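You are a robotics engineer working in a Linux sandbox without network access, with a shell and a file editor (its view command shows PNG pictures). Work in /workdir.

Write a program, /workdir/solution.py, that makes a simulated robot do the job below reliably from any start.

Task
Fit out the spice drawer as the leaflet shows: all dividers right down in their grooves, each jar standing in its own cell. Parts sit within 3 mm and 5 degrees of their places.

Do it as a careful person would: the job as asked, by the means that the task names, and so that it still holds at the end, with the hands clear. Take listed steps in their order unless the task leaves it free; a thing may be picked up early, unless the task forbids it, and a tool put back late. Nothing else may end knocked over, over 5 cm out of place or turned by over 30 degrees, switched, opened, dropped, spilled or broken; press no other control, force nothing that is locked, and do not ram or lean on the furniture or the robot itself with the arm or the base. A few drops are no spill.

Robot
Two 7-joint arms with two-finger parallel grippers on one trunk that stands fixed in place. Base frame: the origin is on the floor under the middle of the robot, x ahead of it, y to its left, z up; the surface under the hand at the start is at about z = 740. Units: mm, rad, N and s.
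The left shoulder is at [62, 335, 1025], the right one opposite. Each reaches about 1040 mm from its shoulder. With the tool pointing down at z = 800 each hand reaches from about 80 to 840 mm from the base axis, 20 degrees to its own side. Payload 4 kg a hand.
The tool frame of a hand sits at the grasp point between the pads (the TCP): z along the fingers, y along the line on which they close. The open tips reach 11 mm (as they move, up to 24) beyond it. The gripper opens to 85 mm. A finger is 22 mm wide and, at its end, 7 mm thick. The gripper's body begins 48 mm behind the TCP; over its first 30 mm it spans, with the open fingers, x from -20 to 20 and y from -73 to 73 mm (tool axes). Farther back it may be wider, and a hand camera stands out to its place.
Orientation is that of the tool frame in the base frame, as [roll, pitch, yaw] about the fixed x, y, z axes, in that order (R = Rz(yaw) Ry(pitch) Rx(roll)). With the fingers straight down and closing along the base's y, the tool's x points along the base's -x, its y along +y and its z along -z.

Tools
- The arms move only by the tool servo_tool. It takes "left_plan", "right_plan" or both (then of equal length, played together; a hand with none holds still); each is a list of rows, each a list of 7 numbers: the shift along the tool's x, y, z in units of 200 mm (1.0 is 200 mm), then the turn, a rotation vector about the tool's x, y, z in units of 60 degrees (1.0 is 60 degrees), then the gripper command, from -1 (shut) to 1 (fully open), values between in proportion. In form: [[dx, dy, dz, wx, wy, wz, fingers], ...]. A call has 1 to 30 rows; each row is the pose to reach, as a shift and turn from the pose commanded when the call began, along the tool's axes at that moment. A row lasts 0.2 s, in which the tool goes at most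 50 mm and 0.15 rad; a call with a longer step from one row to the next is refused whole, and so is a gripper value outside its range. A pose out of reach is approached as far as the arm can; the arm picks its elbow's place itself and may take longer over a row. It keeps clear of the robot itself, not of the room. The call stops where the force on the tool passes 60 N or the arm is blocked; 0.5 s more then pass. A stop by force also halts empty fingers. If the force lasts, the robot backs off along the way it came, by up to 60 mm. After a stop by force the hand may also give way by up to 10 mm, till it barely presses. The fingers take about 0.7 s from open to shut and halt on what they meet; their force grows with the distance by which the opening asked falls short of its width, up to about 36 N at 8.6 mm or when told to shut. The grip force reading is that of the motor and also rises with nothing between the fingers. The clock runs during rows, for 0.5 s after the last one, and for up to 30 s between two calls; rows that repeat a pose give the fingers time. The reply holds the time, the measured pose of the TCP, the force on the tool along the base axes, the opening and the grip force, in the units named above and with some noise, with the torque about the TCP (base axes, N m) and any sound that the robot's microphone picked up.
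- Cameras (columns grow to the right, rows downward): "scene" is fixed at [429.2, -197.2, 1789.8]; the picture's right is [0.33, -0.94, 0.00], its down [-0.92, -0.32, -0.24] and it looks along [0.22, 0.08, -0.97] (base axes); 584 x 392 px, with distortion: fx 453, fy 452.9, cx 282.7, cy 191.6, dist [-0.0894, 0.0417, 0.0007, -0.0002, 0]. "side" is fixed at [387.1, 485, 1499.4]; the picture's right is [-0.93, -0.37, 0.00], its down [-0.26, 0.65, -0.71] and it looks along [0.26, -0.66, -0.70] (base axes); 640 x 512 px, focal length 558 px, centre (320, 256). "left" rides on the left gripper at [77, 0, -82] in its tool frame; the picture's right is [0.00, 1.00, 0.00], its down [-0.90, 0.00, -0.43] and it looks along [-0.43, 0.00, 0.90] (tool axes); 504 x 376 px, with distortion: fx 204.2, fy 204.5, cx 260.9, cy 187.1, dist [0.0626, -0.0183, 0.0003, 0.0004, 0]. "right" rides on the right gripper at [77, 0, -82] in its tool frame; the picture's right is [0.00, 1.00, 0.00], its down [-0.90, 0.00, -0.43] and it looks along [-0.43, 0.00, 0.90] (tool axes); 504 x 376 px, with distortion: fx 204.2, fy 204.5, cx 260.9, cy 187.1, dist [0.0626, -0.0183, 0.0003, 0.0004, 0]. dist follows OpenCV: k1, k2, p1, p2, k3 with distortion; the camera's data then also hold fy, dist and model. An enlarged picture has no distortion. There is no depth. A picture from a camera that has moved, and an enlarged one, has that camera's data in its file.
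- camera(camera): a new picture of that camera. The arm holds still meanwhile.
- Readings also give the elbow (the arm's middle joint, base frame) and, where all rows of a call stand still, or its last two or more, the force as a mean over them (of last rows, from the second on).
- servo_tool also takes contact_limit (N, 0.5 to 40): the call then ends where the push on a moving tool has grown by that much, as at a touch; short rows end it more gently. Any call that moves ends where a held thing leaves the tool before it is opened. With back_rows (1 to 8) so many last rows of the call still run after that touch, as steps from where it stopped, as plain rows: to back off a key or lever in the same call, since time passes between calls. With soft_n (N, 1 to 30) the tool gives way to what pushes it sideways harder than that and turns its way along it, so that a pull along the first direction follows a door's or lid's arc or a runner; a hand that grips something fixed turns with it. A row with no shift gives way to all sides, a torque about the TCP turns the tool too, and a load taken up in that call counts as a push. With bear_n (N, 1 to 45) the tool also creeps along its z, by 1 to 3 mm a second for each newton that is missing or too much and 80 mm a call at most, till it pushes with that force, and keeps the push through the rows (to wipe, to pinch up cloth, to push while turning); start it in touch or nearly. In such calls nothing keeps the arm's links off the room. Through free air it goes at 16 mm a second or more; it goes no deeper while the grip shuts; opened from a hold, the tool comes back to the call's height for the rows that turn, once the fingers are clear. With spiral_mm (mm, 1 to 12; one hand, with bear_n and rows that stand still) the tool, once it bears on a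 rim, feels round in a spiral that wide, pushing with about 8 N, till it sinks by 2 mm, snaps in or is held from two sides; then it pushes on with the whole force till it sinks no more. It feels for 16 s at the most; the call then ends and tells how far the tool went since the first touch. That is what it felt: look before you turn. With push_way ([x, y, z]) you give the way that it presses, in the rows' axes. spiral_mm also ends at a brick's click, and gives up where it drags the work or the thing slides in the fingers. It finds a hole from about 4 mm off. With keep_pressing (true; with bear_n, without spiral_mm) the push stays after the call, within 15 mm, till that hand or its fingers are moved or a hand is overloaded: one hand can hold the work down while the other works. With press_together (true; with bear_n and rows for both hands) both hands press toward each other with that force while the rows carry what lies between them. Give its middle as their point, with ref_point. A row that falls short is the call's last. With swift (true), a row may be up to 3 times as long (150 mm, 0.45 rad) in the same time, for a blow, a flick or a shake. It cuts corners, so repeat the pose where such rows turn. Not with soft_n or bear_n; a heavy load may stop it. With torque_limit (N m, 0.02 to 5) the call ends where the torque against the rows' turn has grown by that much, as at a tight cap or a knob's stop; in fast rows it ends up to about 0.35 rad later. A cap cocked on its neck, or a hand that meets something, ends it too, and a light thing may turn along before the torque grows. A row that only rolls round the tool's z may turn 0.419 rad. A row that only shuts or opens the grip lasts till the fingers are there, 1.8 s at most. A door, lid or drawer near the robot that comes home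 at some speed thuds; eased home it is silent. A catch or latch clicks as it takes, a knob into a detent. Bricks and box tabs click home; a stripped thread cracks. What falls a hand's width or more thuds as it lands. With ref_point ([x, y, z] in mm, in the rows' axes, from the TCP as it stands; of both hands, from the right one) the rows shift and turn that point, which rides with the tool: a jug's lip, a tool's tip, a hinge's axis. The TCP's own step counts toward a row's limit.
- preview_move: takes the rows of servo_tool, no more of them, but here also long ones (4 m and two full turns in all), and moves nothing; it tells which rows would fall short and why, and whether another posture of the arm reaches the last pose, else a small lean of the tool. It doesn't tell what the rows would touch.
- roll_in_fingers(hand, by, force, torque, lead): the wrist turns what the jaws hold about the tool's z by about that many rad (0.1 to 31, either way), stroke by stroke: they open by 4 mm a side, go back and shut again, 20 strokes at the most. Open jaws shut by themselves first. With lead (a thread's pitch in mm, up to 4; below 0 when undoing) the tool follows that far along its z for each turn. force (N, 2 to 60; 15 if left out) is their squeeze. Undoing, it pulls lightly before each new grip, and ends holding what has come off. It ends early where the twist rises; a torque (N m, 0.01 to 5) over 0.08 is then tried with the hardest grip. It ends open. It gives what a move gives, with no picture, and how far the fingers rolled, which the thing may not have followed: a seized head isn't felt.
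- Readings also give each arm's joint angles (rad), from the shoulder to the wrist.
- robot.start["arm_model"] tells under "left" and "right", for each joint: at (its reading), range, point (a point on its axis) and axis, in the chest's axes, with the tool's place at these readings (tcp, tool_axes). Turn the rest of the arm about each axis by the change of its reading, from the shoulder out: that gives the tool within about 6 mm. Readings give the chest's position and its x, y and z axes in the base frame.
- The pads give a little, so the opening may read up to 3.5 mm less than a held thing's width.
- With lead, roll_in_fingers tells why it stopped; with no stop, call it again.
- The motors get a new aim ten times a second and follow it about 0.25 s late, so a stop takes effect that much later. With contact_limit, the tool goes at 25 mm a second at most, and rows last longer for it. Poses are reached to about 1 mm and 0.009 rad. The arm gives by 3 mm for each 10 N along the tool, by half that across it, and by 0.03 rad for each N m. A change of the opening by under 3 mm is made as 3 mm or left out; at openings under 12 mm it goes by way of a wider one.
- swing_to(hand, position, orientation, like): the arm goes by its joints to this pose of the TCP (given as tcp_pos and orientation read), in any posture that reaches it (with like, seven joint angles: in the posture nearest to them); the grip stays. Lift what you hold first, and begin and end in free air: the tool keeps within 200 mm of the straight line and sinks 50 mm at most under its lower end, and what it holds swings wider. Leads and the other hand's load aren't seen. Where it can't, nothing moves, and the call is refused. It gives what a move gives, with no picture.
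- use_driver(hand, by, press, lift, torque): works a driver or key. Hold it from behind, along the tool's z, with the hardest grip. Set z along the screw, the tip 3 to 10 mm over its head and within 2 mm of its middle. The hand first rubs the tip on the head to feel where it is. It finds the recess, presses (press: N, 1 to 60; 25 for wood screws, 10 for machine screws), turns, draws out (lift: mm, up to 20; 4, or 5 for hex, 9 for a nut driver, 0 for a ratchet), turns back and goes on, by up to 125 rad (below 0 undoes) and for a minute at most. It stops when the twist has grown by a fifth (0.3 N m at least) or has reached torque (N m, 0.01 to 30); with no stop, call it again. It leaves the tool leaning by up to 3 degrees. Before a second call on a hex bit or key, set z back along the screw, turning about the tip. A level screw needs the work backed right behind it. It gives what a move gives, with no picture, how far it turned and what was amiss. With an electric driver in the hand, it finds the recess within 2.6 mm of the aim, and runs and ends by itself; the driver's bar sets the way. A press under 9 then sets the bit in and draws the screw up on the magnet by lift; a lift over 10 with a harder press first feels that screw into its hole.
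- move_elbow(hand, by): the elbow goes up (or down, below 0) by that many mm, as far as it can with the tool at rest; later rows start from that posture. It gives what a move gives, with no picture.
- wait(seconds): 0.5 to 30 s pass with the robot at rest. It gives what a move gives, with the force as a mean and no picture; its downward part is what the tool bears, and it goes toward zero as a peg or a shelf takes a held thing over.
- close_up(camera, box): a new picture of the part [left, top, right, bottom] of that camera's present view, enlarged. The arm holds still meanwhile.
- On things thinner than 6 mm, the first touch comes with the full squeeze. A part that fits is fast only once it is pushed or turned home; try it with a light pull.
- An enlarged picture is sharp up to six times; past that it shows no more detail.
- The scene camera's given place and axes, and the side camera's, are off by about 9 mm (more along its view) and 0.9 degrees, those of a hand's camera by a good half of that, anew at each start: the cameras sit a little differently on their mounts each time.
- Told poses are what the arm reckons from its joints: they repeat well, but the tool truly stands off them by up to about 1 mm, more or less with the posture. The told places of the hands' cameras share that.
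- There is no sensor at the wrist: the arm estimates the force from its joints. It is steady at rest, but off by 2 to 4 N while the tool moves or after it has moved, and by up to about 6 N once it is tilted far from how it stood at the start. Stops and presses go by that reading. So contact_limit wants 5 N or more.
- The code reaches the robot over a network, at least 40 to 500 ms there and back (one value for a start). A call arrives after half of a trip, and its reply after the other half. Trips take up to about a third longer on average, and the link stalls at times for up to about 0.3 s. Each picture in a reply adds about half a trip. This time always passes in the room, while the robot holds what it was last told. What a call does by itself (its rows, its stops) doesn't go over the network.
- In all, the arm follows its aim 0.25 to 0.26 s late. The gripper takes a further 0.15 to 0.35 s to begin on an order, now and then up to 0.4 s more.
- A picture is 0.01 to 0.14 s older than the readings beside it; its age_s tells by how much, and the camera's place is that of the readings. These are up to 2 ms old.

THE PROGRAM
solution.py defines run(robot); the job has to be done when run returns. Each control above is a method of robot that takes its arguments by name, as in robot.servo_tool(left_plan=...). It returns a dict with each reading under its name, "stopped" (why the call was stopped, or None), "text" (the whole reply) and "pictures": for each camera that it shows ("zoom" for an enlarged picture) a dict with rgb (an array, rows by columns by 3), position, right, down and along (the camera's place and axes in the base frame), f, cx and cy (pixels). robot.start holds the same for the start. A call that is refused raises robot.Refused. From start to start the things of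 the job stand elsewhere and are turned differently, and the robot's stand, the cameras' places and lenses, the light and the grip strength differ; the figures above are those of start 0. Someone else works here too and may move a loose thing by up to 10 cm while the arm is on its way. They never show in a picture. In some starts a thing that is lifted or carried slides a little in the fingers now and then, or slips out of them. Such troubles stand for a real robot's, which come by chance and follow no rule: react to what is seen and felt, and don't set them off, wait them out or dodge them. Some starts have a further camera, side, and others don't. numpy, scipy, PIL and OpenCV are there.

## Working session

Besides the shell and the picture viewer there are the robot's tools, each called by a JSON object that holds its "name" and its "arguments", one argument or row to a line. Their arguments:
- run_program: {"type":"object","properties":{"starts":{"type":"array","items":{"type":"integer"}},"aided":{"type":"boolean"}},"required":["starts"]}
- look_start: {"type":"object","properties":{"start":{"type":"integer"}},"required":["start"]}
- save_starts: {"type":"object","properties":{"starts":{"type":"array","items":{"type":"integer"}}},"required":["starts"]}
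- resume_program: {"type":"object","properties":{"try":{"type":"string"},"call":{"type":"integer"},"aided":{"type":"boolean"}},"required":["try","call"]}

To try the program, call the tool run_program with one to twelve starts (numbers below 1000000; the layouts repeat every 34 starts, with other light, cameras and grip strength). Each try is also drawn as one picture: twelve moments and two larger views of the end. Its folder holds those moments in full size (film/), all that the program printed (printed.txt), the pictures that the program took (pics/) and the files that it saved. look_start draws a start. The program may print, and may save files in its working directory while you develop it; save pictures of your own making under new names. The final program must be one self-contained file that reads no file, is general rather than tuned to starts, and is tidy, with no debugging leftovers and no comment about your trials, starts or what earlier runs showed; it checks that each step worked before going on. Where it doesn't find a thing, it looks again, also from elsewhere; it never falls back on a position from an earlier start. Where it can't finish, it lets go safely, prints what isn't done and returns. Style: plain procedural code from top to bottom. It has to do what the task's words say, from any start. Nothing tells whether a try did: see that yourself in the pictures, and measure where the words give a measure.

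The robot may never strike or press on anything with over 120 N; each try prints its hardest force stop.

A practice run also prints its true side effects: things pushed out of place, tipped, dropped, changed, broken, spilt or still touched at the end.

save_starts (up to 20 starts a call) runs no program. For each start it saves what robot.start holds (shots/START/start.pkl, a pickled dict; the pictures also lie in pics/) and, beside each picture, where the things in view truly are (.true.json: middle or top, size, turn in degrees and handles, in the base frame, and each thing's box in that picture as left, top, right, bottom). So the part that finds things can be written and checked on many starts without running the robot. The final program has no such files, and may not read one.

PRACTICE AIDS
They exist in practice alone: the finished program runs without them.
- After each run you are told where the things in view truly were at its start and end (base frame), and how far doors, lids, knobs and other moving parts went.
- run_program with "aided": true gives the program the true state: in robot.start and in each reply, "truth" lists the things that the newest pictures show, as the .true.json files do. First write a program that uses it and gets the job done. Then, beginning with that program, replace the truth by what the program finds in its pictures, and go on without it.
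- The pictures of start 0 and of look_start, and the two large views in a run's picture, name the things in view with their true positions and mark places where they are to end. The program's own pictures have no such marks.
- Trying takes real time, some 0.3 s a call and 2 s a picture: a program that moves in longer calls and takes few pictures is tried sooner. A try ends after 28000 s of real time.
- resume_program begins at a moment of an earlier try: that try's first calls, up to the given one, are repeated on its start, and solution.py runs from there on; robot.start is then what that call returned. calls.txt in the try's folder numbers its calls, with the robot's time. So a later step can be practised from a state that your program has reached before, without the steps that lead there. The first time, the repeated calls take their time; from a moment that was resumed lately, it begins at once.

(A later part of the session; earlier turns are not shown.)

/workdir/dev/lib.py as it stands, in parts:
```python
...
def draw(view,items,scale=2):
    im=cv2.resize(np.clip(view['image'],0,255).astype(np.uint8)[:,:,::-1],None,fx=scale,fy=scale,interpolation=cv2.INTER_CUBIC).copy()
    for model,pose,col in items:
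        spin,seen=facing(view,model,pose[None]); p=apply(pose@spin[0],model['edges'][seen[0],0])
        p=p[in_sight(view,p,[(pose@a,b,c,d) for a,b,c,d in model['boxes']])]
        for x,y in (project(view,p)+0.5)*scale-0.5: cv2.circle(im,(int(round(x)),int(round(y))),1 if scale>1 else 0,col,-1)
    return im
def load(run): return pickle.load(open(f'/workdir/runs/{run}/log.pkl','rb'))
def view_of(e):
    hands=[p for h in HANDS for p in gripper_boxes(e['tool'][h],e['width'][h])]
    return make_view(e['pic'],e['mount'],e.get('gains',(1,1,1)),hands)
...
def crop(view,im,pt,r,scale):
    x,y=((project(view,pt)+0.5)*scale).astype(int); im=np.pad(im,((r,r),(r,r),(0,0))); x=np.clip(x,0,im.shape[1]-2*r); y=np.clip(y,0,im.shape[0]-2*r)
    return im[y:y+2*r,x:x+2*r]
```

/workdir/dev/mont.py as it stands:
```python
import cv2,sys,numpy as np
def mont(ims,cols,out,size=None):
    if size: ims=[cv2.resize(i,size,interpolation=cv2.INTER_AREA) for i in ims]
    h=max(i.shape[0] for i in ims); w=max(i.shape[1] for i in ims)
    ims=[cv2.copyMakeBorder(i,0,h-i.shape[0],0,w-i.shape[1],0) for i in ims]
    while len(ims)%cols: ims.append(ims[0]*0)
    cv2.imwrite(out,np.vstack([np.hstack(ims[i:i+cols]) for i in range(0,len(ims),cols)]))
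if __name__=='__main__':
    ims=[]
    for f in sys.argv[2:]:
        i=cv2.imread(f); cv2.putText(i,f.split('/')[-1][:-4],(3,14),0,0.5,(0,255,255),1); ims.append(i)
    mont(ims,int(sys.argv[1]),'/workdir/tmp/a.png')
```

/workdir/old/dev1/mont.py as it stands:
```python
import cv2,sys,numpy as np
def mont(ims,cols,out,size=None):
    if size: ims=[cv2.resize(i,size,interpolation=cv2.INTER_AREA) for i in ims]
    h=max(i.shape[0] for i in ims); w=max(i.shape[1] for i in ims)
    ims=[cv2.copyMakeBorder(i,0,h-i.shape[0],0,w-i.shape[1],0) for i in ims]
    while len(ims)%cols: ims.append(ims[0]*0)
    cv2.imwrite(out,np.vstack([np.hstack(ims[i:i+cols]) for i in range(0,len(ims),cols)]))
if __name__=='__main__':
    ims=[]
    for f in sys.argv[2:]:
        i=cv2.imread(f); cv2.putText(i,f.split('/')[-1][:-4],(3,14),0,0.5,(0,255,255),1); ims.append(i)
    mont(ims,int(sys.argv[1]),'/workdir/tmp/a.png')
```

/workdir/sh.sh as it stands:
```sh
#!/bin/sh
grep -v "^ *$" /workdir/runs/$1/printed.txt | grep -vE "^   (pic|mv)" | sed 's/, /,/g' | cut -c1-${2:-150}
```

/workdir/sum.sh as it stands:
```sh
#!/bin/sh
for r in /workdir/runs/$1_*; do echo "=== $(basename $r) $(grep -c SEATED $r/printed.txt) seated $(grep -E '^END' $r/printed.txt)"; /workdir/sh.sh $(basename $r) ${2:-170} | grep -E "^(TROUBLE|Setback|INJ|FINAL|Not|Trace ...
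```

{"name": "run_program", "arguments": {
  "starts": [50,51,52,54,55,57,62,69],
  "aided": true
}}

```text
start 50: the program ran to its end; ended at 696 s after 418 calls; force stops 0; side effects: none; picture: runs/024_start50/film.png
truly, at the start (base frame, mm): spice drawer middle [715.0, -160.0, 800.0], turned -89.0 degrees; long divider middle [705.0, 40.0, 782.0], turned 1.0 degrees; long divider middle [704.0, 83.0, 782.0], turned 1.0 degrees; long divider middle [703.0, 126.0, 782.0], turned 1.0 degrees; short divider middle [715.0, -360.0, 782.0], turned 1.0 degrees; short divider middle [716.0, -403.0, 782.0], turned 1.0 degrees; short divider middle [717.0, -446.0, 782.0], turned 1.0 degrees; short divider middle [718.0, -489.0, 782.0], turned 1.0 degrees; chili jar middle [816.0, 195.0, 799.0], turned -109.0 degrees; mustard jar middle [740.0, 193.0, 799.0], turned -97.0 degrees; parsley jar middle [664.0, 191.0, 799.0], turned -85.0 degrees; pepper jar middle [588.0, 189.0, 799.0], turned -73.0 degrees; spice drawer kit board middle [710.0, -160.0, 754.0], turned -89.0 degrees
truly, at the end (base frame, mm): spice drawer middle [717.0, -159.0, 800.0], turned -89.0 degrees; long divider middle [737.0, -158.0, 794.0], turned 91.0 degrees; long divider middle [791.0, -157.0, 794.0], turned 91.0 degrees; long divider middle [683.0, -160.0, 794.0], turned -89.0 degrees; short divider middle [736.0, -131.0, 794.0], turned 1.0 degrees; short divider middle [734.0, -77.0, 794.0], turned 1.0 degrees; short divider middle [737.0, -185.0, 794.0], turned 1.0 degrees; short divider middle [739.0, -239.0, 794.0], turned 1.0 degrees; chili jar middle [815.0, -48.0, 811.0], turned -121.0 degrees; mustard jar middle [815.0, -102.0, 811.0], turned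 -148.0 degrees; parsley jar middle [817.0, -157.0, 811.0], turned -63.0 degrees; pepper jar middle [819.0, -209.0, 811.0], turned -29.0 degrees

start 51: the program ran to its end; ended at 722 s after 419 calls; force stops 0; side effects: none; picture: runs/024_start51/film.png
truly, at the start (base frame, mm): spice drawer middle [691.0, -78.0, 800.0], turned -87.0 degrees; long divider middle [676.0, 122.0, 782.0], turned 3.0 degrees; long divider middle [674.0, 165.0, 782.0], turned 3.0 degrees; long divider middle [672.0, 208.0, 782.0], turned 3.0 degrees; short divider middle [696.0, -278.0, 782.0], turned 3.0 degrees; short divider middle [698.0, -320.0, 782.0], turned 3.0 degrees; short divider middle [700.0, -363.0, 782.0], turned 3.0 degrees; short divider middle [702.0, -406.0, 782.0], turned 3.0 degrees; chili jar middle [782.0, 279.0, 799.0], turned -107.0 degrees; mustard jar middle [694.0, 289.0, 799.0], turned 31.0 degrees; parsley jar middle [627.0, 250.0, 799.0], turned -169.0 degrees; pepper jar middle [554.0, 268.0, 799.0], turned -71.0 degrees
truly, at the end (base frame, mm): spice drawer middle [692.0, -79.0, 800.0], turned -88.0 degrees; long divider middle [712.0, -78.0, 794.0], turned -88.0 degrees; long divider middle [766.0, -76.0, 794.0], turned -88.0 degrees; long divider middle [658.0, -80.0, 794.0], turned -88.0 degrees; short divider middle [714.0, -159.0, 794.0], turned 2.0 degrees; short divider middle [709.0, 3.0, 794.0], turned 2.0 degrees; short divider middle [710.0, -51.0, 794.0], turned 2.0 degrees; short divider middle [712.0, -105.0, 794.0], turned 2.0 degrees; chili jar middle [790.0, 35.0, 811.0], turned -115.0 degrees; mustard jar middle [791.0, -20.0, 811.0], turned -26.0 degrees; parsley jar middle [794.0, -75.0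, 811.0], turned 150.0 degrees; pepper jar middle [795.0, -128.0, 811.0], turned -116.0 degrees

start 52: the program ran to its end; ended at 666 s after 401 calls; force stops 0; side effects: none; picture: runs/024_start52/film.png
truly, at the start (base frame, mm): spice drawer middle [732.0, -15.0, 800.0], turned -89.0 degrees; long divider middle [724.0, 185.0, 782.0], turned 1.0 degrees; long divider middle [724.0, 228.0, 782.0], turned 1.0 degrees; long divider middle [723.0, 271.0, 782.0], turned 1.0 degrees; short divider middle [730.0, -215.0, 782.0], turned 1.0 degrees; short divider middle [731.0, -258.0, 782.0], turned 1.0 degrees; short divider middle [731.0, -301.0, 782.0], turned 1.0 degrees; short divider middle [732.0, -344.0, 782.0], turned 1.0 degrees; chili jar middle [836.0, 338.0, 799.0], turned -109.0 degrees; mustard jar middle [760.0, 337.0, 799.0], turned -97.0 degrees; parsley jar middle [682.0, 320.0, 799.0], turned 80.0 degrees; pepper jar middle [608.0, 335.0, 799.0], turned -73.0 degrees; spice drawer kit board middle [727.0, -15.0, 754.0], turned -89.0 degrees
truly, at the end (base frame, mm): spice drawer middle [734.0, -14.0, 800.0], turned -89.0 degrees; long divider middle [807.0, -13.0, 794.0], turned -89.0 degrees; long divider middle [754.0, -14.0, 794.0], turned -89.0 degrees; long divider middle [700.0, -15.0, 794.0], turned -89.0 degrees; short divider middle [754.0, -95.0, 794.0], turned 1.0 degrees; short divider middle [753.0, 13.0, 794.0], turned 1.0 degrees; short divider middle [753.0, 67.0, 794.0], turned 1.0 degrees; short divider middle [754.0, -41.0, 794.0], turned 0.0 degrees; chili jar middle [832.0, 96.0, 811.0], turned -106.0 degrees; mustard jar middle [832.0, 42.0, 811.0], turned -165.0 degrees; parsley jar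 middle [834.0, -13.0, 811.0], turned 16.0 degrees; pepper jar middle [835.0, -67.0, 811.0], turned -125.0 degrees

start 54: the program ran to its end; ended at 691 s after 383 calls; force stops 0; side effects: none; picture: runs/024_start54/film.png
truly, at the start (base frame, mm): spice drawer middle [639.0, -121.0, 800.0], turned -89.0 degrees; long divider middle [629.0, 78.0, 782.0], turned 1.0 degrees; long divider middle [628.0, 121.0, 782.0], turned 1.0 degrees; long divider middle [627.0, 164.0, 782.0], turned 1.0 degrees; short divider middle [639.0, -322.0, 782.0], turned 1.0 degrees; short divider middle [640.0, -365.0, 782.0], turned 1.0 degrees; short divider middle [641.0, -408.0, 782.0], turned 1.0 degrees; short divider middle [642.0, -451.0, 782.0], turned 1.0 degrees; chili jar middle [739.0, 233.0, 799.0], turned -109.0 degrees; mustard jar middle [662.0, 215.0, 799.0], turned 160.0 degrees; parsley jar middle [587.0, 229.0, 799.0], turned -85.0 degrees; pepper jar middle [509.0, 209.0, 799.0], turned 94.0 degrees; spice drawer kit board middle [634.0, -122.0, 754.0], turned -89.0 degrees
truly, at the end (base frame, mm): spice drawer middle [639.0, -121.0, 800.0], turned -89.0 degrees; long divider middle [713.0, -120.0, 794.0], turned 91.0 degrees; long divider middle [659.0, -121.0, 794.0], turned -89.0 degrees; long divider middle [605.0, -122.0, 794.0], turned -89.0 degrees; short divider middle [657.0, -40.0, 794.0], turned 2.0 degrees; short divider middle [658.0, -94.0, 794.0], turned 1.0 degrees; short divider middle [659.0, -148.0, 794.0], turned 1.0 degrees; short divider middle [661.0, -202.0, 794.0], turned 1.0 degrees; chili jar middle [738.0, -10.0, 811.0], turned -109.0 degrees; mustard jar middle [738.0, -65.0, 811.0], turned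 106.0 degrees; parsley jar middle [740.0, -118.0, 811.0], turned -156.0 degrees; pepper jar middle [740.0, -172.0, 811.0], turned 36.0 degrees

start 55: the program ran to its end; ended at 640 s after 378 calls; force stops 0; side effects: none; picture: runs/024_start55/film.png
truly, at the start (base frame, mm): spice drawer middle [611.0, -17.0, 800.0], turned 85.0 degrees; long divider middle [628.0, 183.0, 782.0], turned 1.0 degrees; long divider middle [628.0, 226.0, 782.0], turned 1.0 degrees; long divider middle [627.0, 269.0, 782.0], turned 1.0 degrees; short divider middle [636.0, -217.0, 782.0], turned 1.0 degrees; short divider middle [637.0, -260.0, 782.0], turned 1.0 degrees; short divider middle [637.0, -303.0, 782.0], turned 1.0 degrees; short divider middle [638.0, -346.0, 782.0], turned 1.0 degrees; chili jar middle [734.0, 315.0, 799.0], turned 8.0 degrees; mustard jar middle [663.0, 352.0, 799.0], turned 14.0 degrees; parsley jar middle [588.0, 334.0, 799.0], turned -85.0 degrees; pepper jar middle [512.0, 333.0, 799.0], turned -73.0 degrees; spice drawer kit board middle [632.0, -17.0, 754.0], turned -89.0 degrees
truly, at the end (base frame, mm): spice drawer middle [611.0, -17.0, 800.0], turned 85.0 degrees; long divider middle [591.0, -15.0, 794.0], turned -95.0 degrees; long divider middle [538.0, -10.0, 794.0], turned -95.0 degrees; long divider middle [645.0, -19.0, 794.0], turned -95.0 degrees; short divider middle [598.0, 66.0, 794.0], turned -5.0 degrees; short divider middle [594.0, 12.0, 794.0], turned -5.0 degrees; short divider middle [585.0, -95.0, 794.0], turned -5.0 degrees; short divider middle [590.0, -42.0, 794.0], turned -5.0 degrees; chili jar middle [502.0, -115.0, 811.0], turned -17.0 degrees; mustard jar middle [507.0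, -62.0, 811.0], turned -55.0 degrees; parsley jar middle [512.0, -7.0, 811.0], turned -150.0 degrees; pepper jar middle [514.0, 47.0, 811.0], turned -141.0 degrees

start 57: the program ran to its end; ended at 712 s after 396 calls; force stops 0; side effects: none; picture: runs/024_start57/film.png
truly, at the start (base frame, mm): spice drawer middle [620.0, -104.0, 800.0], turned -167.0 degrees; long divider middle [635.0, 107.0, 782.0], turned 3.0 degrees; long divider middle [634.0, 150.0, 782.0], turned 3.0 degrees; long divider middle [632.0, 193.0, 782.0], turned 3.0 degrees; short divider middle [653.0, -292.0, 782.0], turned 3.0 degrees; short divider middle [655.0, -335.0, 782.0], turned 3.0 degrees; short divider middle [657.0, -378.0, 782.0], turned 3.0 degrees; short divider middle [659.0, -421.0, 782.0], turned 3.0 degrees; chili jar middle [743.0, 264.0, 799.0], turned -107.0 degrees; mustard jar middle [667.0, 261.0, 799.0], turned -95.0 degrees; parsley jar middle [591.0, 257.0, 799.0], turned -83.0 degrees; pepper jar middle [515.0, 254.0, 799.0], turned -71.0 degrees; spice drawer kit board middle [644.0, -93.0, 754.0], turned -87.0 degrees
truly, at the end (base frame, mm): spice drawer middle [621.0, -104.0, 800.0], turned -167.0 degrees; long divider middle [637.0, -176.0, 794.0], turned 13.0 degrees; long divider middle [625.0, -124.0, 794.0], turned 13.0 degrees; long divider middle [613.0, -71.0, 794.0], turned 13.0 degrees; short divider middle [599.0, -130.0, 794.0], turned -77.0 degrees; short divider middle [704.0, -106.0, 794.0], turned 103.0 degrees; short divider middle [652.0, -118.0, 794.0], turned -77.0 degrees; short divider middle [546.0, -142.0, 794.0], turned -77.0 degrees; chili jar middle [749.0, -178.0, 811.0], turned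 -135.0 degrees; mustard jar middle [695.0, -191.0, 811.0], turned -111.0 degrees; parsley jar middle [642.0, -203.0, 811.0], turned -94.0 degrees; pepper jar middle [590.0, -215.0, 811.0], turned -91.0 degrees

start 62: the program ran to its end; ended at 678 s after 422 calls; force stops 0; side effects: none; picture: runs/024_start62/film.png
truly, at the start (base frame, mm): spice drawer middle [626.0, -23.0, 800.0], turned 88.0 degrees; long divider middle [691.0, 169.0, 782.0], turned -2.0 degrees; long divider middle [693.0, 212.0, 782.0], turned -2.0 degrees; long divider middle [695.0, 255.0, 782.0], turned -2.0 degrees; short divider middle [675.0, -230.0, 782.0], turned -2.0 degrees; short divider middle [673.0, -273.0, 782.0], turned -2.0 degrees; short divider middle [671.0, -316.0, 782.0], turned -2.0 degrees; short divider middle [669.0, -359.0, 782.0], turned -2.0 degrees; chili jar middle [812.0, 316.0, 799.0], turned -112.0 degrees; mustard jar middle [736.0, 320.0, 799.0], turned -100.0 degrees; parsley jar middle [660.0, 323.0, 799.0], turned -88.0 degrees; pepper jar middle [564.0, 329.0, 799.0], turned 123.0 degrees
truly, at the end (base frame, mm): spice drawer middle [626.0, -23.0, 800.0], turned 88.0 degrees; long divider middle [607.0, -22.0, 794.0], turned -92.0 degrees; long divider middle [553.0, -21.0, 794.0], turned -92.0 degrees; long divider middle [661.0, -24.0, 794.0], turned -92.0 degrees; short divider middle [609.0, 59.0, 794.0], turned -2.0 degrees; short divider middle [607.0, 5.0, 794.0], turned -2.0 degrees; short divider middle [604.0, -103.0, 794.0], turned -2.0 degrees; short divider middle [606.0, -49.0, 794.0], turned -2.0 degrees; chili jar middle [524.0, -129.0, 811.0], turned -131.0 degrees; mustard jar middle [523.0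, -73.0, 811.0], turned -163.0 degrees; parsley jar middle [525.0, -19.0, 811.0], turned -148.0 degrees; pepper jar middle [526.0, 34.0, 811.0], turned 59.0 degrees

start 69: the program ran to its end; ended at 918 s after 283 calls; force stops 0; side effects: none; picture: runs/024_start69/film.png
truly, at the start (base frame, mm): spice drawer middle [704.0, -100.0, 800.0], turned -89.0 degrees; long divider middle [695.0, 100.0, 782.0], turned 1.0 degrees; long divider middle [694.0, 143.0, 782.0], turned 1.0 degrees; long divider middle [694.0, 186.0, 782.0], turned 1.0 degrees; short divider middle [703.0, -300.0, 782.0], turned 1.0 degrees; short divider middle [704.0, -343.0, 782.0], turned 1.0 degrees; short divider middle [705.0, -386.0, 782.0], turned 1.0 degrees; short divider middle [706.0, -429.0, 782.0], turned 1.0 degrees; chili jar middle [814.0, 236.0, 799.0], turned 84.0 degrees; mustard jar middle [730.0, 253.0, 799.0], turned -97.0 degrees; parsley jar middle [654.0, 251.0, 799.0], turned -85.0 degrees; pepper jar middle [558.0, 267.0, 799.0], turned 55.0 degrees
truly, at the end (base frame, mm): spice drawer middle [706.0, -100.0, 800.0], turned -89.0 degrees; long divider middle [780.0, -98.0, 794.0], turned 91.0 degrees; long divider middle [694.0, 163.0, 781.0], turned 1.0 degrees; long divider middle [693.0, 189.0, 782.0], turned 1.0 degrees; short divider middle [703.0, -300.0, 782.0], turned 1.0 degrees; short divider middle [704.0, -343.0, 782.0], turned 1.0 degrees; short divider middle [705.0, -386.0, 782.0], turned 1.0 degrees; short divider middle [706.0, -429.0, 782.0], turned 1.0 degrees; chili jar middle [814.0, 236.0, 799.0], turned 84.0 degrees; mustard jar middle [730.0, 253.0, 799.0], turned -97.0 degrees; parsley jar middle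 [654.0, 251.0, 799.0], turned -85.0 degrees; pepper jar middle [558.0, 267.0, 799.0], turned 55.0 degrees
```

```bash
cd /workdir; ./sum.sh 024; ./sh.sh 024_start69 190 | sed -n 1,140p
```

```text
=== 024_start50 11 seated END 695.8
FINAL OK 11 l0.1 l0.2 l0.9 s0.5 s1.6 s0.5 s0.6 c1.3(-0.8,-1.1) m2.2(-0.8,-2.0) p1.0(0.3,-1.0) p1.7(-1.7,0.1)
=== 024_start51 11 seated END 721.5
FINAL OK 11 l0.0 l0.2 l0.1 s0.8 s0.2 s1.1 s0.9 c2.4(-2.3,0.9) m1.3(-1.3,-0.0) p1.1(-0.2,1.1) p1.2(-1.2,0.2)
=== 024_start52 11 seated END 665.6
FINAL OK 11 l0.7 l0.3 l0.3 s1.2 s0.3 s0.7 s0.2 c1.0(-0.5,-0.8) m1.9(-0.6,-1.8) p0.9(0.5,-0.7) p0.8(0.5,-0.7)
=== 024_start54 11 seated END 690.3
FINAL OK 11 l0.0 l0.1 l0.1 s0.6 s0.5 s0.5 s0.6 c1.5(-1.5,-0.1) m1.2(-0.5,-1.0) p1.5(-1.5,0.0) p1.8(-1.5,-0.9)
=== 024_start55 11 seated END 639.9
FINAL OK 11 l0.3 l0.5 l0.5 s0.4 s0.4 s0.9 s1.1 c0.9(0.4,-0.8) m1.2(-0.3,-1.2) p1.6(0.9,-1.4) p1.6(0.9,1.4)
=== 024_start57 11 seated END 711.2
FINAL OK 11 l0.4 l0.5 l0.1 s0.3 s0.6 s0.7 s0.4 c0.4(-0.4,-0.1) m1.2(1.2,0.4) p1.5(1.5,0.1) p0.9(0.9,0.1)
=== 024_start62 11 seated END 678.2
FINAL OK 11 l0.2 l0.8 l0.3 s0.6 s0.7 s0.1 s0.2 c2.7(-1.7,-2.0) m1.0(0.2,0.9) p0.8(0.2,0.8) p1.8(-0.8,1.7)
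=== 024_start69 1 seated END 918.0
Setback: the left hand did not get through its move (stopped in row 7 (left hand): the held thing left the tool; the commanded pose is now the measured one).
TROUBLE 226.1 held long
Setback: no long part can be taken to its place.
TROUBLE 321.7 slide
Setback: no long part can be taken to its place.
TROUBLE 439.1 slide
Setback: no long part can be taken to its place.
TROUBLE 560.2 slide
== long left cost 188.62 tips [-54.0,11.0,-28.0] hlc [1.0,-0.0,31.0] MEET [587.0,8.0,988.0,-108.0,-19.0,54.0] [585.0,-49.0,976.0,57.0,34.0,43.0]
Setback: the left hand did not get through its move (stopped in row 6 (left hand): the force on the tool changed by as much as was asked; the commanded pose now lies on t
TROUBLE 742.1 pick long
== long left cost 189.89 tips [-40.0,3.0,-28.0] hlc [1.0,-0.0,32.0] MEET [575.0,-2.0,988.0,-108.0,-19.0,54.0] [584.0,-48.0,976.0,57.0,34.0,43.0]
Setback: the fingers have missed the part.
TROUBLE 885.4 pick long
Not done: long divider,long divider,short divider,short divider,short divider,short divider,chili jar,mustard jar,parsley jar,pepper jar
FINAL BAD 11 l0.7 l264.8/t57 l290.6/t9 s122.4 s164.5 s206.9 s249.6 c226.7(-226.1,12.8) m307.1(-298.5,-70.9) p381.5(-351.9,-146.9) p488.2(-423.5,-242.6)
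  drawer 0.93 vs last  vs true [14.5,-20.4,-3.0,-0.2,-1.1,-0.6]
  drawer 0.94 vs last [-11.1,22.0,0.9,-0.1,0.1,0.9] vs true [2.2,2.0,-1.6,-0.1,0.1,0.4]
  drawer 1.0 vs last [-3.6,0.6,-0.7,-0.5,0.0,-0.1] vs true [-1.3,2.7,-2.3,-0.5,0.0,0.3]
  drawer 0.9 vs last [3.5,-1.4,-0.4,-0.0,0.2,0.0] vs true [2.3,2.0,-2.7,-0.0,0.2,0.3]
  drawer 0.94 vs last [-1.2,-3.7,0.4,0.1,-0.1,0.0] vs true [1.3,-1.7,-2.1,0.1,-0.1,0.4]
  drawer 0.95 vs last [1.4,1.7,1.0,0.0,0.0,-0.0] vs true [2.7,-0.1,-1.0,0.0,0.0,0.3]
mount left [-2.65,2.16,-0.09,0.08,0.11,0.17] [724.6,-99.89,752.46,-0.03,0.01,-88.81] 0.33
gains [0.98,1.0,1.01]
  drawer 0.94 vs last [-2.5,0.8,-2.9,0.3,0.3,-0.4] vs true [-2.2,1.5,-4.4,0.3,0.3,-0.2]
  drawer 0.93 vs last [0.6,-0.0,-2.5,0.0,-0.1,-0.0] vs true [-1.2,1.0,-5.0,0.0,-0.1,-0.2]
  drawer 0.94 vs last [0.3,-2.2,-1.8,0.5,0.3,-0.1] vs true [-1.1,-1.2,-4.3,0.5,0.3,-0.3]
  drawer 0.94 vs last [0.4,0.9,-2.1,0.1,0.6,-0.0] vs true [-0.4,-0.9,-4.6,0.1,0.6,-0.3]
  drawer 0.95 vs last [-3.6,2.0,-0.7,0.2,0.6,0.1] vs true [-3.1,0.9,-3.2,0.2,0.6,-0.2]
mount right [0.78,-0.44,-6.0,-0.34,0.1,-0.34] [724.24,-99.06,755.39,0.26,0.16,-88.91] 0.61
gains [0.92,1.0,1.08]
  found long [695.7,99.7,809.3,-0.3,0.1,1.1] 0.84 true [-0.7,0.5,0.7] tilt 0
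  found long [694.1,185.8,809.1,-0.0,0.2,1.1] 0.82 true [-0.0,0.2,0.9] tilt 0
  found long [695.1,142.7,809.0,-0.1,0.2,1.1] 0.8 true [-1.0,0.4,1.0] tilt 0
     not short [524.5,-65.2,810.8,1.6,1.5,-90.6] 0.57 true [233.9,180.8,7.2] tilt 0
  found chili [814.8,236.3,842.1,-0.2,0.7,3.2] 0.91 true [-0.3,-0.1,1.9] tilt 0
  found mustard [731.0,252.5,842.5,-0.0,0.6,2.5] 0.93 true [-0.5,0.5,1.5] tilt 0
  found parsley [654.9,251.2,842.5,-0.2,0.3,2.7] 0.93 true [-0.6,-0.0,1.5] tilt 0
  found pepper [558.6,266.6,843.1,-0.2,0.2,-0.4] 0.9 true [-0.4,0.6,0.9] tilt 0
  found short [702.8,-299.0,811.7,0.3,-0.3,1.2] 0.92 true [0.0,-1.1,-1.7] tilt 0
  found short [704.3,-385.1,810.2,-0.5,-0.1,1.1] 0.92 true [0.6,-0.7,-0.2] tilt 0
  found short [703.4,-341.9,811.2,-0.1,-0.2,1.1] 0.89 true [0.5,-1.0,-1.2] tilt 0
  found short [705.2,-428.3,809.2,-0.1,0.0,1.1] 0.87 true [0.8,-0.6,0.8] tilt 0
missing []
  drawer 0.93 vs last [-1.0,-0.3,-0.7,-0.0,0.2,0.1] vs true [-1.2,-0.1,0.7,-0.0,0.2,0.2]
   !CHANGED spice drawer [658.0,-101.0,800.0] yaw -89.0 tilt 0 [754.0,846.0] from [704.0,-100.0,800.0]
  drawer 0.93 vs last [-0.6,2.7,-0.5,-0.0,0.2,0.1] vs true [-1.6,-0.5,0.2,-0.0,0.2,0.3]
== long right cost 47.26 tips [5.0,0.0,-30.0] hlc [1.0,20.0,-0.0]
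  close long [696.0,100.5,807.9,-0.3,0.2,1.1] 0.82 true [-0.9,-0.3,2.1] tilt 0
  close long [696.4,100.2,807.7,-0.3,0.3,1.0] 0.83 true [-1.2,-0.0,2.3] tilt 0
  drawer 0.98 vs last [0.6,-0.1,1.1,0.0,0.4,-0.1] vs true [-0.7,-0.5,1.3,0.0,0.4,0.2]
  drawer 0.89 vs last [-0.0,0.8,-2.8,-0.0,0.0,0.1] vs true [-0.2,0.3,-1.4,-0.0,0.0,0.3]
  held long change [0.3,1.2,3.3,-0.2,0.1,0.0] 0.94 0.96 true [0.2,-1.0,-1.8] tilt 0
  drawer 0.98 vs last [-0.2,0.2,-0.0,0.1,0.4,-0.0] vs true [-0.4,-0.3,1.3,0.1,0.4,0.2]
  drawer 0.91 vs last [-0.3,0.5,-2.9,-0.0,0.0,0.1] vs true [-0.2,-0.0,-1.6,-0.0,0.0,0.2]
  held long change [-0.0,0.0,0.8,-0.0,0.0,0.2] 0.97 0.97 true [0.5,-0.6,-2.3] tilt 0
  drawer 0.99 vs last [-0.8,-0.1,-0.5,0.1,0.4,-0.0] vs true [-0.7,-0.5,0.8,0.1,0.4,0.1]
  drawer 0.92 vs last [0.1,0.7,-2.4,0.0,0.0,0.1] vs true [-0.2,0.0,-1.5,0.0,0.0,0.2]
  held long change [0.0,0.2,-1.1,0.0,-0.2,-0.1] 0.96 0.96 true [0.1,-0.2,-1.8] tilt 0
  mouth [0.22,-0.42,52.0,-0.06,0.06,0.0]
  pressed 0.8 0.0
  drawer 0.86 vs last [-1.1,-0.0,-0.8,-0.0,0.2,0.1] vs true [-1.3,-0.7,0.1,-0.0,0.2,0.3]
  drawer 0.92 vs last [0.8,0.7,-1.5,-0.0,0.1,-0.0] vs true [-0.3,-0.0,-1.4,-0.0,0.1,0.2]
  misfit long [-0.42,0.07,1.05,0.02,0.02,-0.01] 0.89 true [1.1,0.6,-1.1] tilt 0
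SEATED long 195.9 true [0.7,0.7,-0.1] tilt 0
== long left cost 35.43 tips [7.0,0.0,-30.0] hlc [1.0,25.0,-0.0]
  drawer 0.92 vs last [1.6,1.0,-1.5,-0.0,-0.0,-0.0] vs true [0.4,0.3,-1.5,-0.0,-0.0,0.2]
  close long [694.7,142.2,809.6,-0.1,0.2,1.1] 0.89 true [-0.6,0.8,0.4] tilt 0
  close long [694.7,142.6,809.3,-0.1,0.5,1.1] 0.99 true [-0.5,0.4,0.7] tilt 0
   !CHANGED long divider [694.0,163.0,781.0] yaw 1.0 tilt 58 [764.0,799.0] from [694.0,143.0,782.0]
Setback: the left hand did not get through its move (stopped in row 7 (left hand): the held thing left the tool; the commanded pose is now the measured one).
TROUBLE 226.1 held long
  drawer 0.93 vs last [13.0,-21.5,-0.1,-0.2,-1.0,-0.7] vs true [13.5,-21.1,-1.6,-0.2,-1.0,-0.5]
  drawer 0.94 vs last [-13.5,20.5,2.3,0.0,0.2,0.7] vs true [-1.1,-0.2,0.7,0.0,0.2,0.2]
     not long [693.1,187.8,808.4,-3.3,0.2,1.2] 0.63 true [0.0,2.7,1.7] tilt 9
     not short [866.6,-11.3,806.3,-2.3,-0.1,-89.6] 0.54 true [286.9,-164.6,-7.9] tilt 0
  found chili [815.0,236.3,841.8,-0.3,0.8,3.2] 0.84 true [-1.4,0.0,2.2] tilt 0
  found mustard [731.1,252.5,842.0,-0.2,0.5,0.6] 0.92 true [-0.7,0.6,2.0] tilt 0
  found parsley [654.9,251.1,842.1,-0.0,0.5,1.2] 0.91 true [-0.5,-0.1,1.9] tilt 0
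  found pepper [558.4,266.9,842.2,-0.2,0.2,0.2] 0.92 true [-0.2,0.2,1.8] tilt 0
     not long [678.9,-494.2,806.4,-5.0,-0.0,1.1] 0.51 true [60.7,393.7,49.9] tilt 0
  found short [703.1,-299.5,812.7,0.3,-0.1,1.1] 0.9 true [-0.1,-0.6,-2.7] tilt 0
  found short [704.8,-385.2,810.8,-0.3,0.0,1.1] 0.87 true [0.1,-0.6,-0.8] tilt 0
  found short [704.1,-342.2,811.7,0.2,-0.1,1.1] 0.85 true [-0.1,-0.9,-1.7] tilt 0
  found short [705.8,-428.3,810.0,-0.3,0.2,1.1] 0.82 true [0.3,-0.6,-0.0] tilt 0
  drawer 0.92 vs last [-0.1,-0.6,-1.1,-0.1,0.2,-0.0] vs true [-0.9,-0.9,-0.4,-0.1,0.2,0.2]
  drawer 0.9 vs last [0.3,1.1,-0.9,-0.0,0.1,-0.0] vs true [-0.4,0.3,-1.3,-0.0,0.1,0.2]
  misfit long [0.64,-0.84,3.13,-0.02,-0.85,-0.06] 0.27 true [-1.0,55.7,-2.7] tilt 0
  misfit long [-0.83,-1.83,4.56,-0.0,0.82,-0.02] 0.2 true [1.5,110.7,-4.1] tilt 0
     not long [883.0,-142.4,765.2,106.5,92.2,13.1] 0.68 true [-2.0,-107.8,-89.8] tilt 0
     not long [882.9,-134.6,768.1,104.1,84.9,7.2] 0.64 true [-26.9,-104.7,-86.1] tilt 0
     not long [867.2,-182.6,787.1,104.0,85.2,7.3] 0.63 true [27.7,-104.7,-88.5] tilt 0
  found long [694.3,186.1,795.4,-58.0,-0.4,1.1] 0.8 true [-0.6,-0.1,0.8] tilt 58
     not long [694.1,185.9,795.5,-57.6,-0.5,1.0] 0.79 true [-0.6,0.0,0.9] tilt 58
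     not long [694.2,185.9,795.6,-57.6,-0.5,1.0] 0.79 true [-0.6,0.0,0.9] tilt 58
  found long [694.2,180.4,753.8,166.1,1.7,-0.0] 0.95 true [-1.2,-1.6,-1.4] tilt 9
     not long [694.3,184.6,753.0,170.6,1.7,-0.1] 0.92 true [-1.3,0.4,-1.3] tilt 9
     not long [696.3,159.4,740.0,150.0,1.5,0.3] 0.86 true [-2.3,17.4,-9.3] tilt 58
missing []
Setback: no long part can be taken to its place.
TROUBLE 321.7 slide
  drawer 0.93 vs last [14.2,-20.3,-1.2,-0.2,-1.0,-0.7] vs true [13.6,-21.1,-1.7,-0.2,-1.0,-0.5]
  drawer 0.95 vs last [-11.9,21.1,0.5,0.0,-0.0,0.7] vs true [0.5,0.3,-1.2,0.0,-0.0,0.3]
     not long [695.5,193.8,808.2,-3.2,0.4,1.2] 0.67 true [-2.4,-3.3,1.6] tilt 9
     not short [528.8,145.3,810.1,-0.5,-1.0,-88.9] 0.57 true [447.9,165.7,-8.3] tilt 0
  found chili [814.9,236.3,841.9,-0.2,0.8,2.6] 0.9 true [-1.3,-0.1,2.1] tilt 0
  found mustard [731.0,252.6,842.0,-0.0,0.6,3.9] 0.92 true [-0.5,0.5,2.0] tilt 0
  found parsley [654.7,251.2,842.3,-0.4,0.2,2.9] 0.86 true [-0.6,0.1,1.7] tilt 0
  found pepper [558.4,266.8,842.4,-0.4,0.1,-2.0] 0.9 true [-0.3,0.4,1.6] tilt 0
     not long [717.3,-499.0,802.5,-0.6,0.0,1.1] 0.5 true [22.5,399.7,23.5] tilt 0
  found short [704.3,-385.3,811.2,-0.3,0.1,1.1] 0.9 true [0.7,-0.6,-1.2] tilt 0
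  found short [705.1,-428.2,810.2,-0.5,0.0,1.1] 0.88 true [1.0,-0.5,-0.3] tilt 0
  found short [702.9,-299.7,812.7,2.0,-0.0,1.2] 0.86 true [0.1,-1.4,-2.6] tilt 0
  found short [703.7,-342.3,812.1,0.3,-0.0,1.1] 0.85 true [0.3,-0.8,-2.1] tilt 0
  drawer 0.92 vs last [0.3,-0.0,-0.1,0.0,-0.0,-0.0] vs true [0.7,0.3,-1.2,0.0,-0.0,0.2]
  drawer 0.84 vs last [-1.8,-0.6,3.2,0.0,0.1,0.1] vs true [-1.1,-0.3,2.0,0.0,0.1,0.3]
  misfit long [0.86,-0.6,-0.57,-0.01,0.16,0.11] 0.25 true [-1.8,54.4,1.8] tilt 0
  misfit long [-0.15,-1.57,4.1,0.0,-0.58,-0.15] 0.15 true [-1.6,109.3,-2.8] tilt 0
     not long [767.9,-97.5,775.3,104.3,106.6,37.3] 0.7 true [-0.5,-16.6,-8.9] tilt 0
     not long [732.9,-97.5,819.8,22.9,-22.3,-86.7] 0.68 true [1.5,-13.2,5.8] tilt 0
     not long [800.8,-138.3,827.0,109.2,110.9,28.6] 0.67 true [40.7,-75.4,21.7] tilt 0
  found long [694.2,186.5,794.5,-58.8,-0.4,1.1] 0.8 true [-0.7,-0.6,0.9] tilt 58
     not long [694.3,186.5,794.4,-58.8,-0.4,1.1] 0.8 true [-0.7,-0.7,0.9] tilt 58
     not long [694.2,186.5,794.3,-58.9,-0.3,1.1] 0.79 true [-0.6,-0.7,1.0] tilt 58
  found long [694.1,184.6,752.9,170.6,1.7,-0.1] 0.88 true [-1.1,0.4,-1.4] tilt 9
     not long [694.1,184.6,752.9,170.6,1.7,-0.1] 0.88 true [-1.1,0.4,-1.4] tilt 9
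     not long [694.2,184.5,752.9,170.4,1.7,-0.1] 0.88 true [-1.2,0.3,-1.5] tilt 9
missing []
Setback: no long part can be taken to its place.
TROUBLE 439.1 slide
  drawer 0.93 vs last [12.8,-21.4,-0.4,-0.2,-1.0,-0.7] vs true [13.6,-21.1,-1.6,-0.2,-1.0,-0.5]
  drawer 0.94 vs last [-13.5,19.9,1.1,-0.1,0.2,0.7] vs true [-1.1,-0.9,-0.5,-0.1,0.2,0.3]
     not long [695.4,193.7,808.1,-0.1,0.2,1.1] 0.65 true [-2.5,-4.6,1.9] tilt 9
     not short [865.2,-66.1,808.2,0.3,0.8,-88.6] 0.42 true [230.2,-167.7,3.9] tilt 0
  found chili [814.8,235.9,842.0,-0.1,0.7,2.2] 0.9 true [-1.3,0.2,2.0] tilt 0
  found mustard [731.1,252.3,842.0,-0.0,0.6,1.9] 0.92 true [-0.6,0.8,2.0] tilt 0
  found parsley [654.9,251.0,842.0,-0.0,0.3,0.5] 0.9 true [-0.6,0.1,2.0] tilt 0
  found pepper [558.2,266.6,842.3,-0.2,-0.1,0.5] 0.9 true [-0.2,0.5,1.7] tilt 0
     not long [715.8,-497.8,805.8,-0.6,-0.9,1.3] 0.46 true [25.2,398.4,20.0] tilt 0
  found short [703.1,-299.6,813.1,1.5,-0.1,1.2] 0.94 true [-0.1,-1.2,-3.0] tilt 0
  found short [704.3,-385.1,811.3,-0.5,0.1,1.1] 0.9 true [0.7,-0.6,-1.3] tilt 0
  found short [703.5,-342.3,812.3,-0.0,-0.2,1.1] 0.86 true [0.3,-0.7,-2.3] tilt 0
  found short [705.4,-428.1,810.4,-0.1,0.1,1.1] 0.83 true [0.6,-0.9,-0.4] tilt 0
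  drawer 0.92 vs last [-0.2,0.1,-0.0,-0.1,0.2,-0.0] vs true [-1.0,-0.7,-0.6,-0.1,0.2,0.2]
  drawer 0.9 vs last [0.5,1.3,-0.4,-0.0,0.0,0.0] vs true [-0.3,0.7,-1.0,-0.0,0.0,0.3]
  misfit long [-1.37,-0.34,2.85,0.0,-0.66,0.14] 0.31 true [1.5,55.0,-2.3] tilt 0
  misfit long [-0.61,0.55,5.74,-0.0,3.04,-0.11] 0.18 true [2.5,108.1,-5.1] tilt 0
     not long [816.3,-124.6,787.2,126.4,-124.9,-1.4] 0.63 true [-26.5,84.2,24.1] tilt 0
     not long [815.3,-65.6,785.6,-115.9,113.5,-22.3] 0.63 true [31.5,74.3,-12.2] tilt 0
     not long [821.5,-117.3,786.7,-112.6,110.1,-26.5] 0.62 true [-20.7,75.5,-19.8] tilt 0
  found long [694.4,186.5,793.8,-59.3,-0.6,1.0] 0.83 true [-0.8,-1.0,1.2] tilt 58
     not long [694.4,186.5,793.8,-59.4,-0.6,1.0] 0.83 true [-0.8,-1.0,1.3] tilt 58
     not long [694.4,186.5,793.8,-59.4,-0.6,1.0] 0.83 true [-0.8,-1.0,1.3] tilt 58
  found long [695.2,158.3,746.7,148.9,1.5,0.6] 0.99 true [-1.0,13.7,-3.8] tilt 58
     not long [694.1,184.3,752.7,170.5,1.6,-0.0] 0.9 true [-1.1,0.2,-1.7] tilt 9
     not long [699.7,177.6,736.6,170.9,1.0,-2.4] 0.77 true [-7.9,-4.3,-18.4] tilt 9
```

View /workdir/runs/024_start69/film.png

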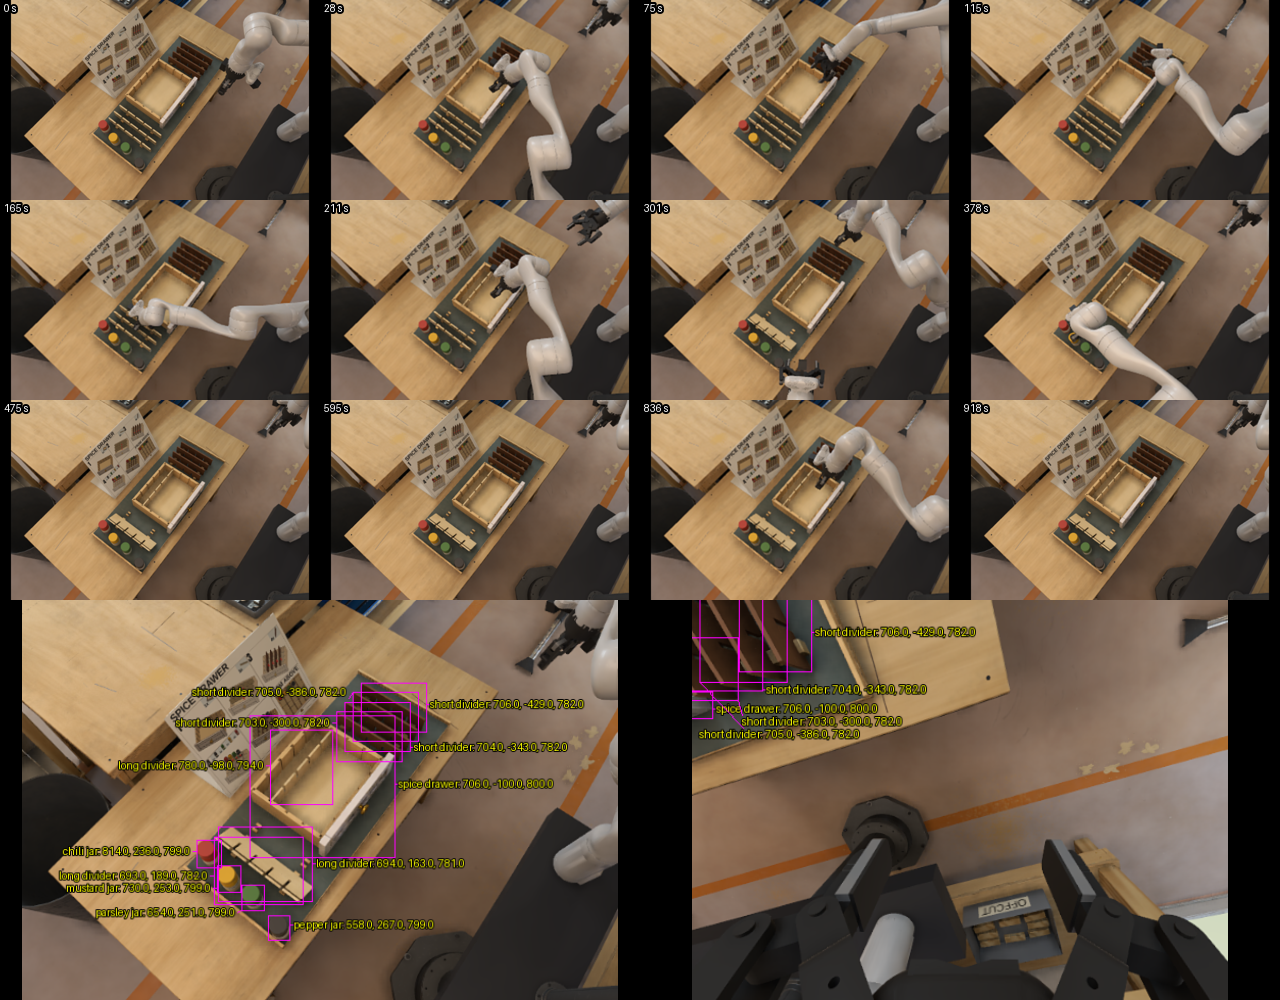

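```bash
cd /workdir; grep -n "pic .* survey" runs/024_start69/printed.txt | head -20 | tr '\n' ';'; grep -B4 -A3 "held thing" runs/024_start69/printed.txt | cut -c1-170 | head -12; cat dev/t_fall.py; python3 - <<'E'
exec(open('/workdir/dev/lib.py').read())
L=load('024_start69')
idx=[i for i,e in enumerate(L) if e['tag']=='survey'][6:9]
ims=[]
for i in idx:
    v=view_of(L[i]); im=draw(v,[],3); ims.append(crop(v,im,np.array([694,170,790.]),280,3))
mont(ims,3,'/workdir/tmp/a.png'); print(idx)
E
```

```text
46:   pic 11 left survey;48:   pic 12 left survey;50:   pic 13 left survey;61:   pic 14 right survey;63:   pic 15 right survey;65:   pic 16 right survey;162:   pic 34 left survey;164:   pic 35 left survey;166:   pic 36 left survey;175:   pic 37 right survey;177:   pic 38 right survey;179:   pic 39 right survey;187:   pic 40 right survey;189:   pic 41 left survey;196:   pic 42 right survey;198:   pic 43 right survey;200:   pic 44 right survey;220:   pic 47 left survey;222:   pic 48 left survey;224:   pic 49 left survey;  close long [694.7, 142.6, 809.3, -0.1, 0.5, 1.1] 0.99 true [-0.5, 0.4, 0.7] tilt 0
   mv l 221.2 [690.4, 141.9, 801.5] hlc [1, 25, 0] err [-1.0, -0.6, 0.2] [4, 0, 2] F [0.1, 2.0, 1.0] w 17.2 q [0.3, 0.9, -0.2, 1.5, 0.7, 0.5, -0.9] 10  
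   mv l 223.0 [690.5, 141.7, 801.6] hlc [1, 25, 0] err [-0.9, -0.8, 0.3] [4, 0, 2] F [0.2, 1.8, 1.0] w 6.0 q [0.3, 0.9, -0.2, 1.5, 0.7, 0.5, -0.9]   
   mv l 224.2 [691.0, 141.7, 827.0] hlc [1, 25, 0] err [-0.4, -0.8, 0.7] [4, 0, 2] F [1.2, 0.8, -0.7] w 6.0 q [0.2, 0.8, -0.2, 1.5, 0.7, 0.5, -0.9]   
   mv l 226.1 [689.0, 97.6, 933.8] hlc [-16, 25, 0] err [10.7, 194.4, 3.0] [538, -9, -1160] F [0.5, 2.2, 0.9] w 0.0 q [0.1, 0.7, -0.5, 1.3, 0.6, 0.8, -0.5]  stopped in ro
   !CHANGED long divider [694.0, 163.0, 781.0] yaw 1.0 tilt 58 [764.0, 799.0] from [694.0, 143.0, 782.0]
Setback: the left hand did not get through its move (stopped in row 7 (left hand): the held thing left the tool; the commanded pose is now the measured one).
TROUBLE 226.1 held long
   mv l 227.0 [689.2, 97.7, 933.8] hlc [-15, 25, 0] err [0.2, 0.1, -0.5] [-3, 0, -2] F [0.8, 1.9, 0.2] w 0.0 q [0.1, 0.7, -0.5, 1.3, 0.6, 0.8, -0.5]   
   mv l 228.4 [689.2, 97.5, 934.7] hlc [-15, 25, 0] err [0.2, -0.1, 0.4] [-3, 0, -2] F [0.9, 1.6, -0.6] w 9.9 q [0.1, 0.7, -0.5, 1.3, 0.6, 0.8, -0.5]   
from lib import *
import lib
ims=[]
for run in sys.argv[2:]:
    run=run.split('/')[-1]; L=load(run); print('==',run)
    idx=[i for i,e in enumerate(L) if e['tag']=='drop' and e['camera']!='scene']
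    if len(idx)<9: continue
    e=L[idx[0]]
    job=dict(drawer=e['drawer'],fitted=e['fitted'],loose=e['loose'],truth=L[idx[0]-1]['truth'])
    kind=missing_kinds(job)[0]
    ts=[t for t in job['truth'] if t['tilt']>3]; c=np.array(ts[0]['centre']) if ts else over_drawer(job)
    mids=[over_drawer(job)+(0,290,-40),over_drawer(job)+(0,-290,-40),over_drawer(job)]
    k=int(np.argmin([np.linalg.norm(m-c) for m in mids])); vs=[view_of(L[i]) for i in idx[3*k:3*k+3]]
    t=time.time(); n=len(job['loose'])
    note_parts(job,vs,mids[k],fallen_guesses); print(round(time.time()-t))
    ims.append(draw(vs[2],[(model_of(kk),p,(0,255,0)) for kk,p in job['loose'][n:]],1))
mont(ims,3,f'/workdir/tmp/{sys.argv[1]}.png')
[34, 35, 36]
```

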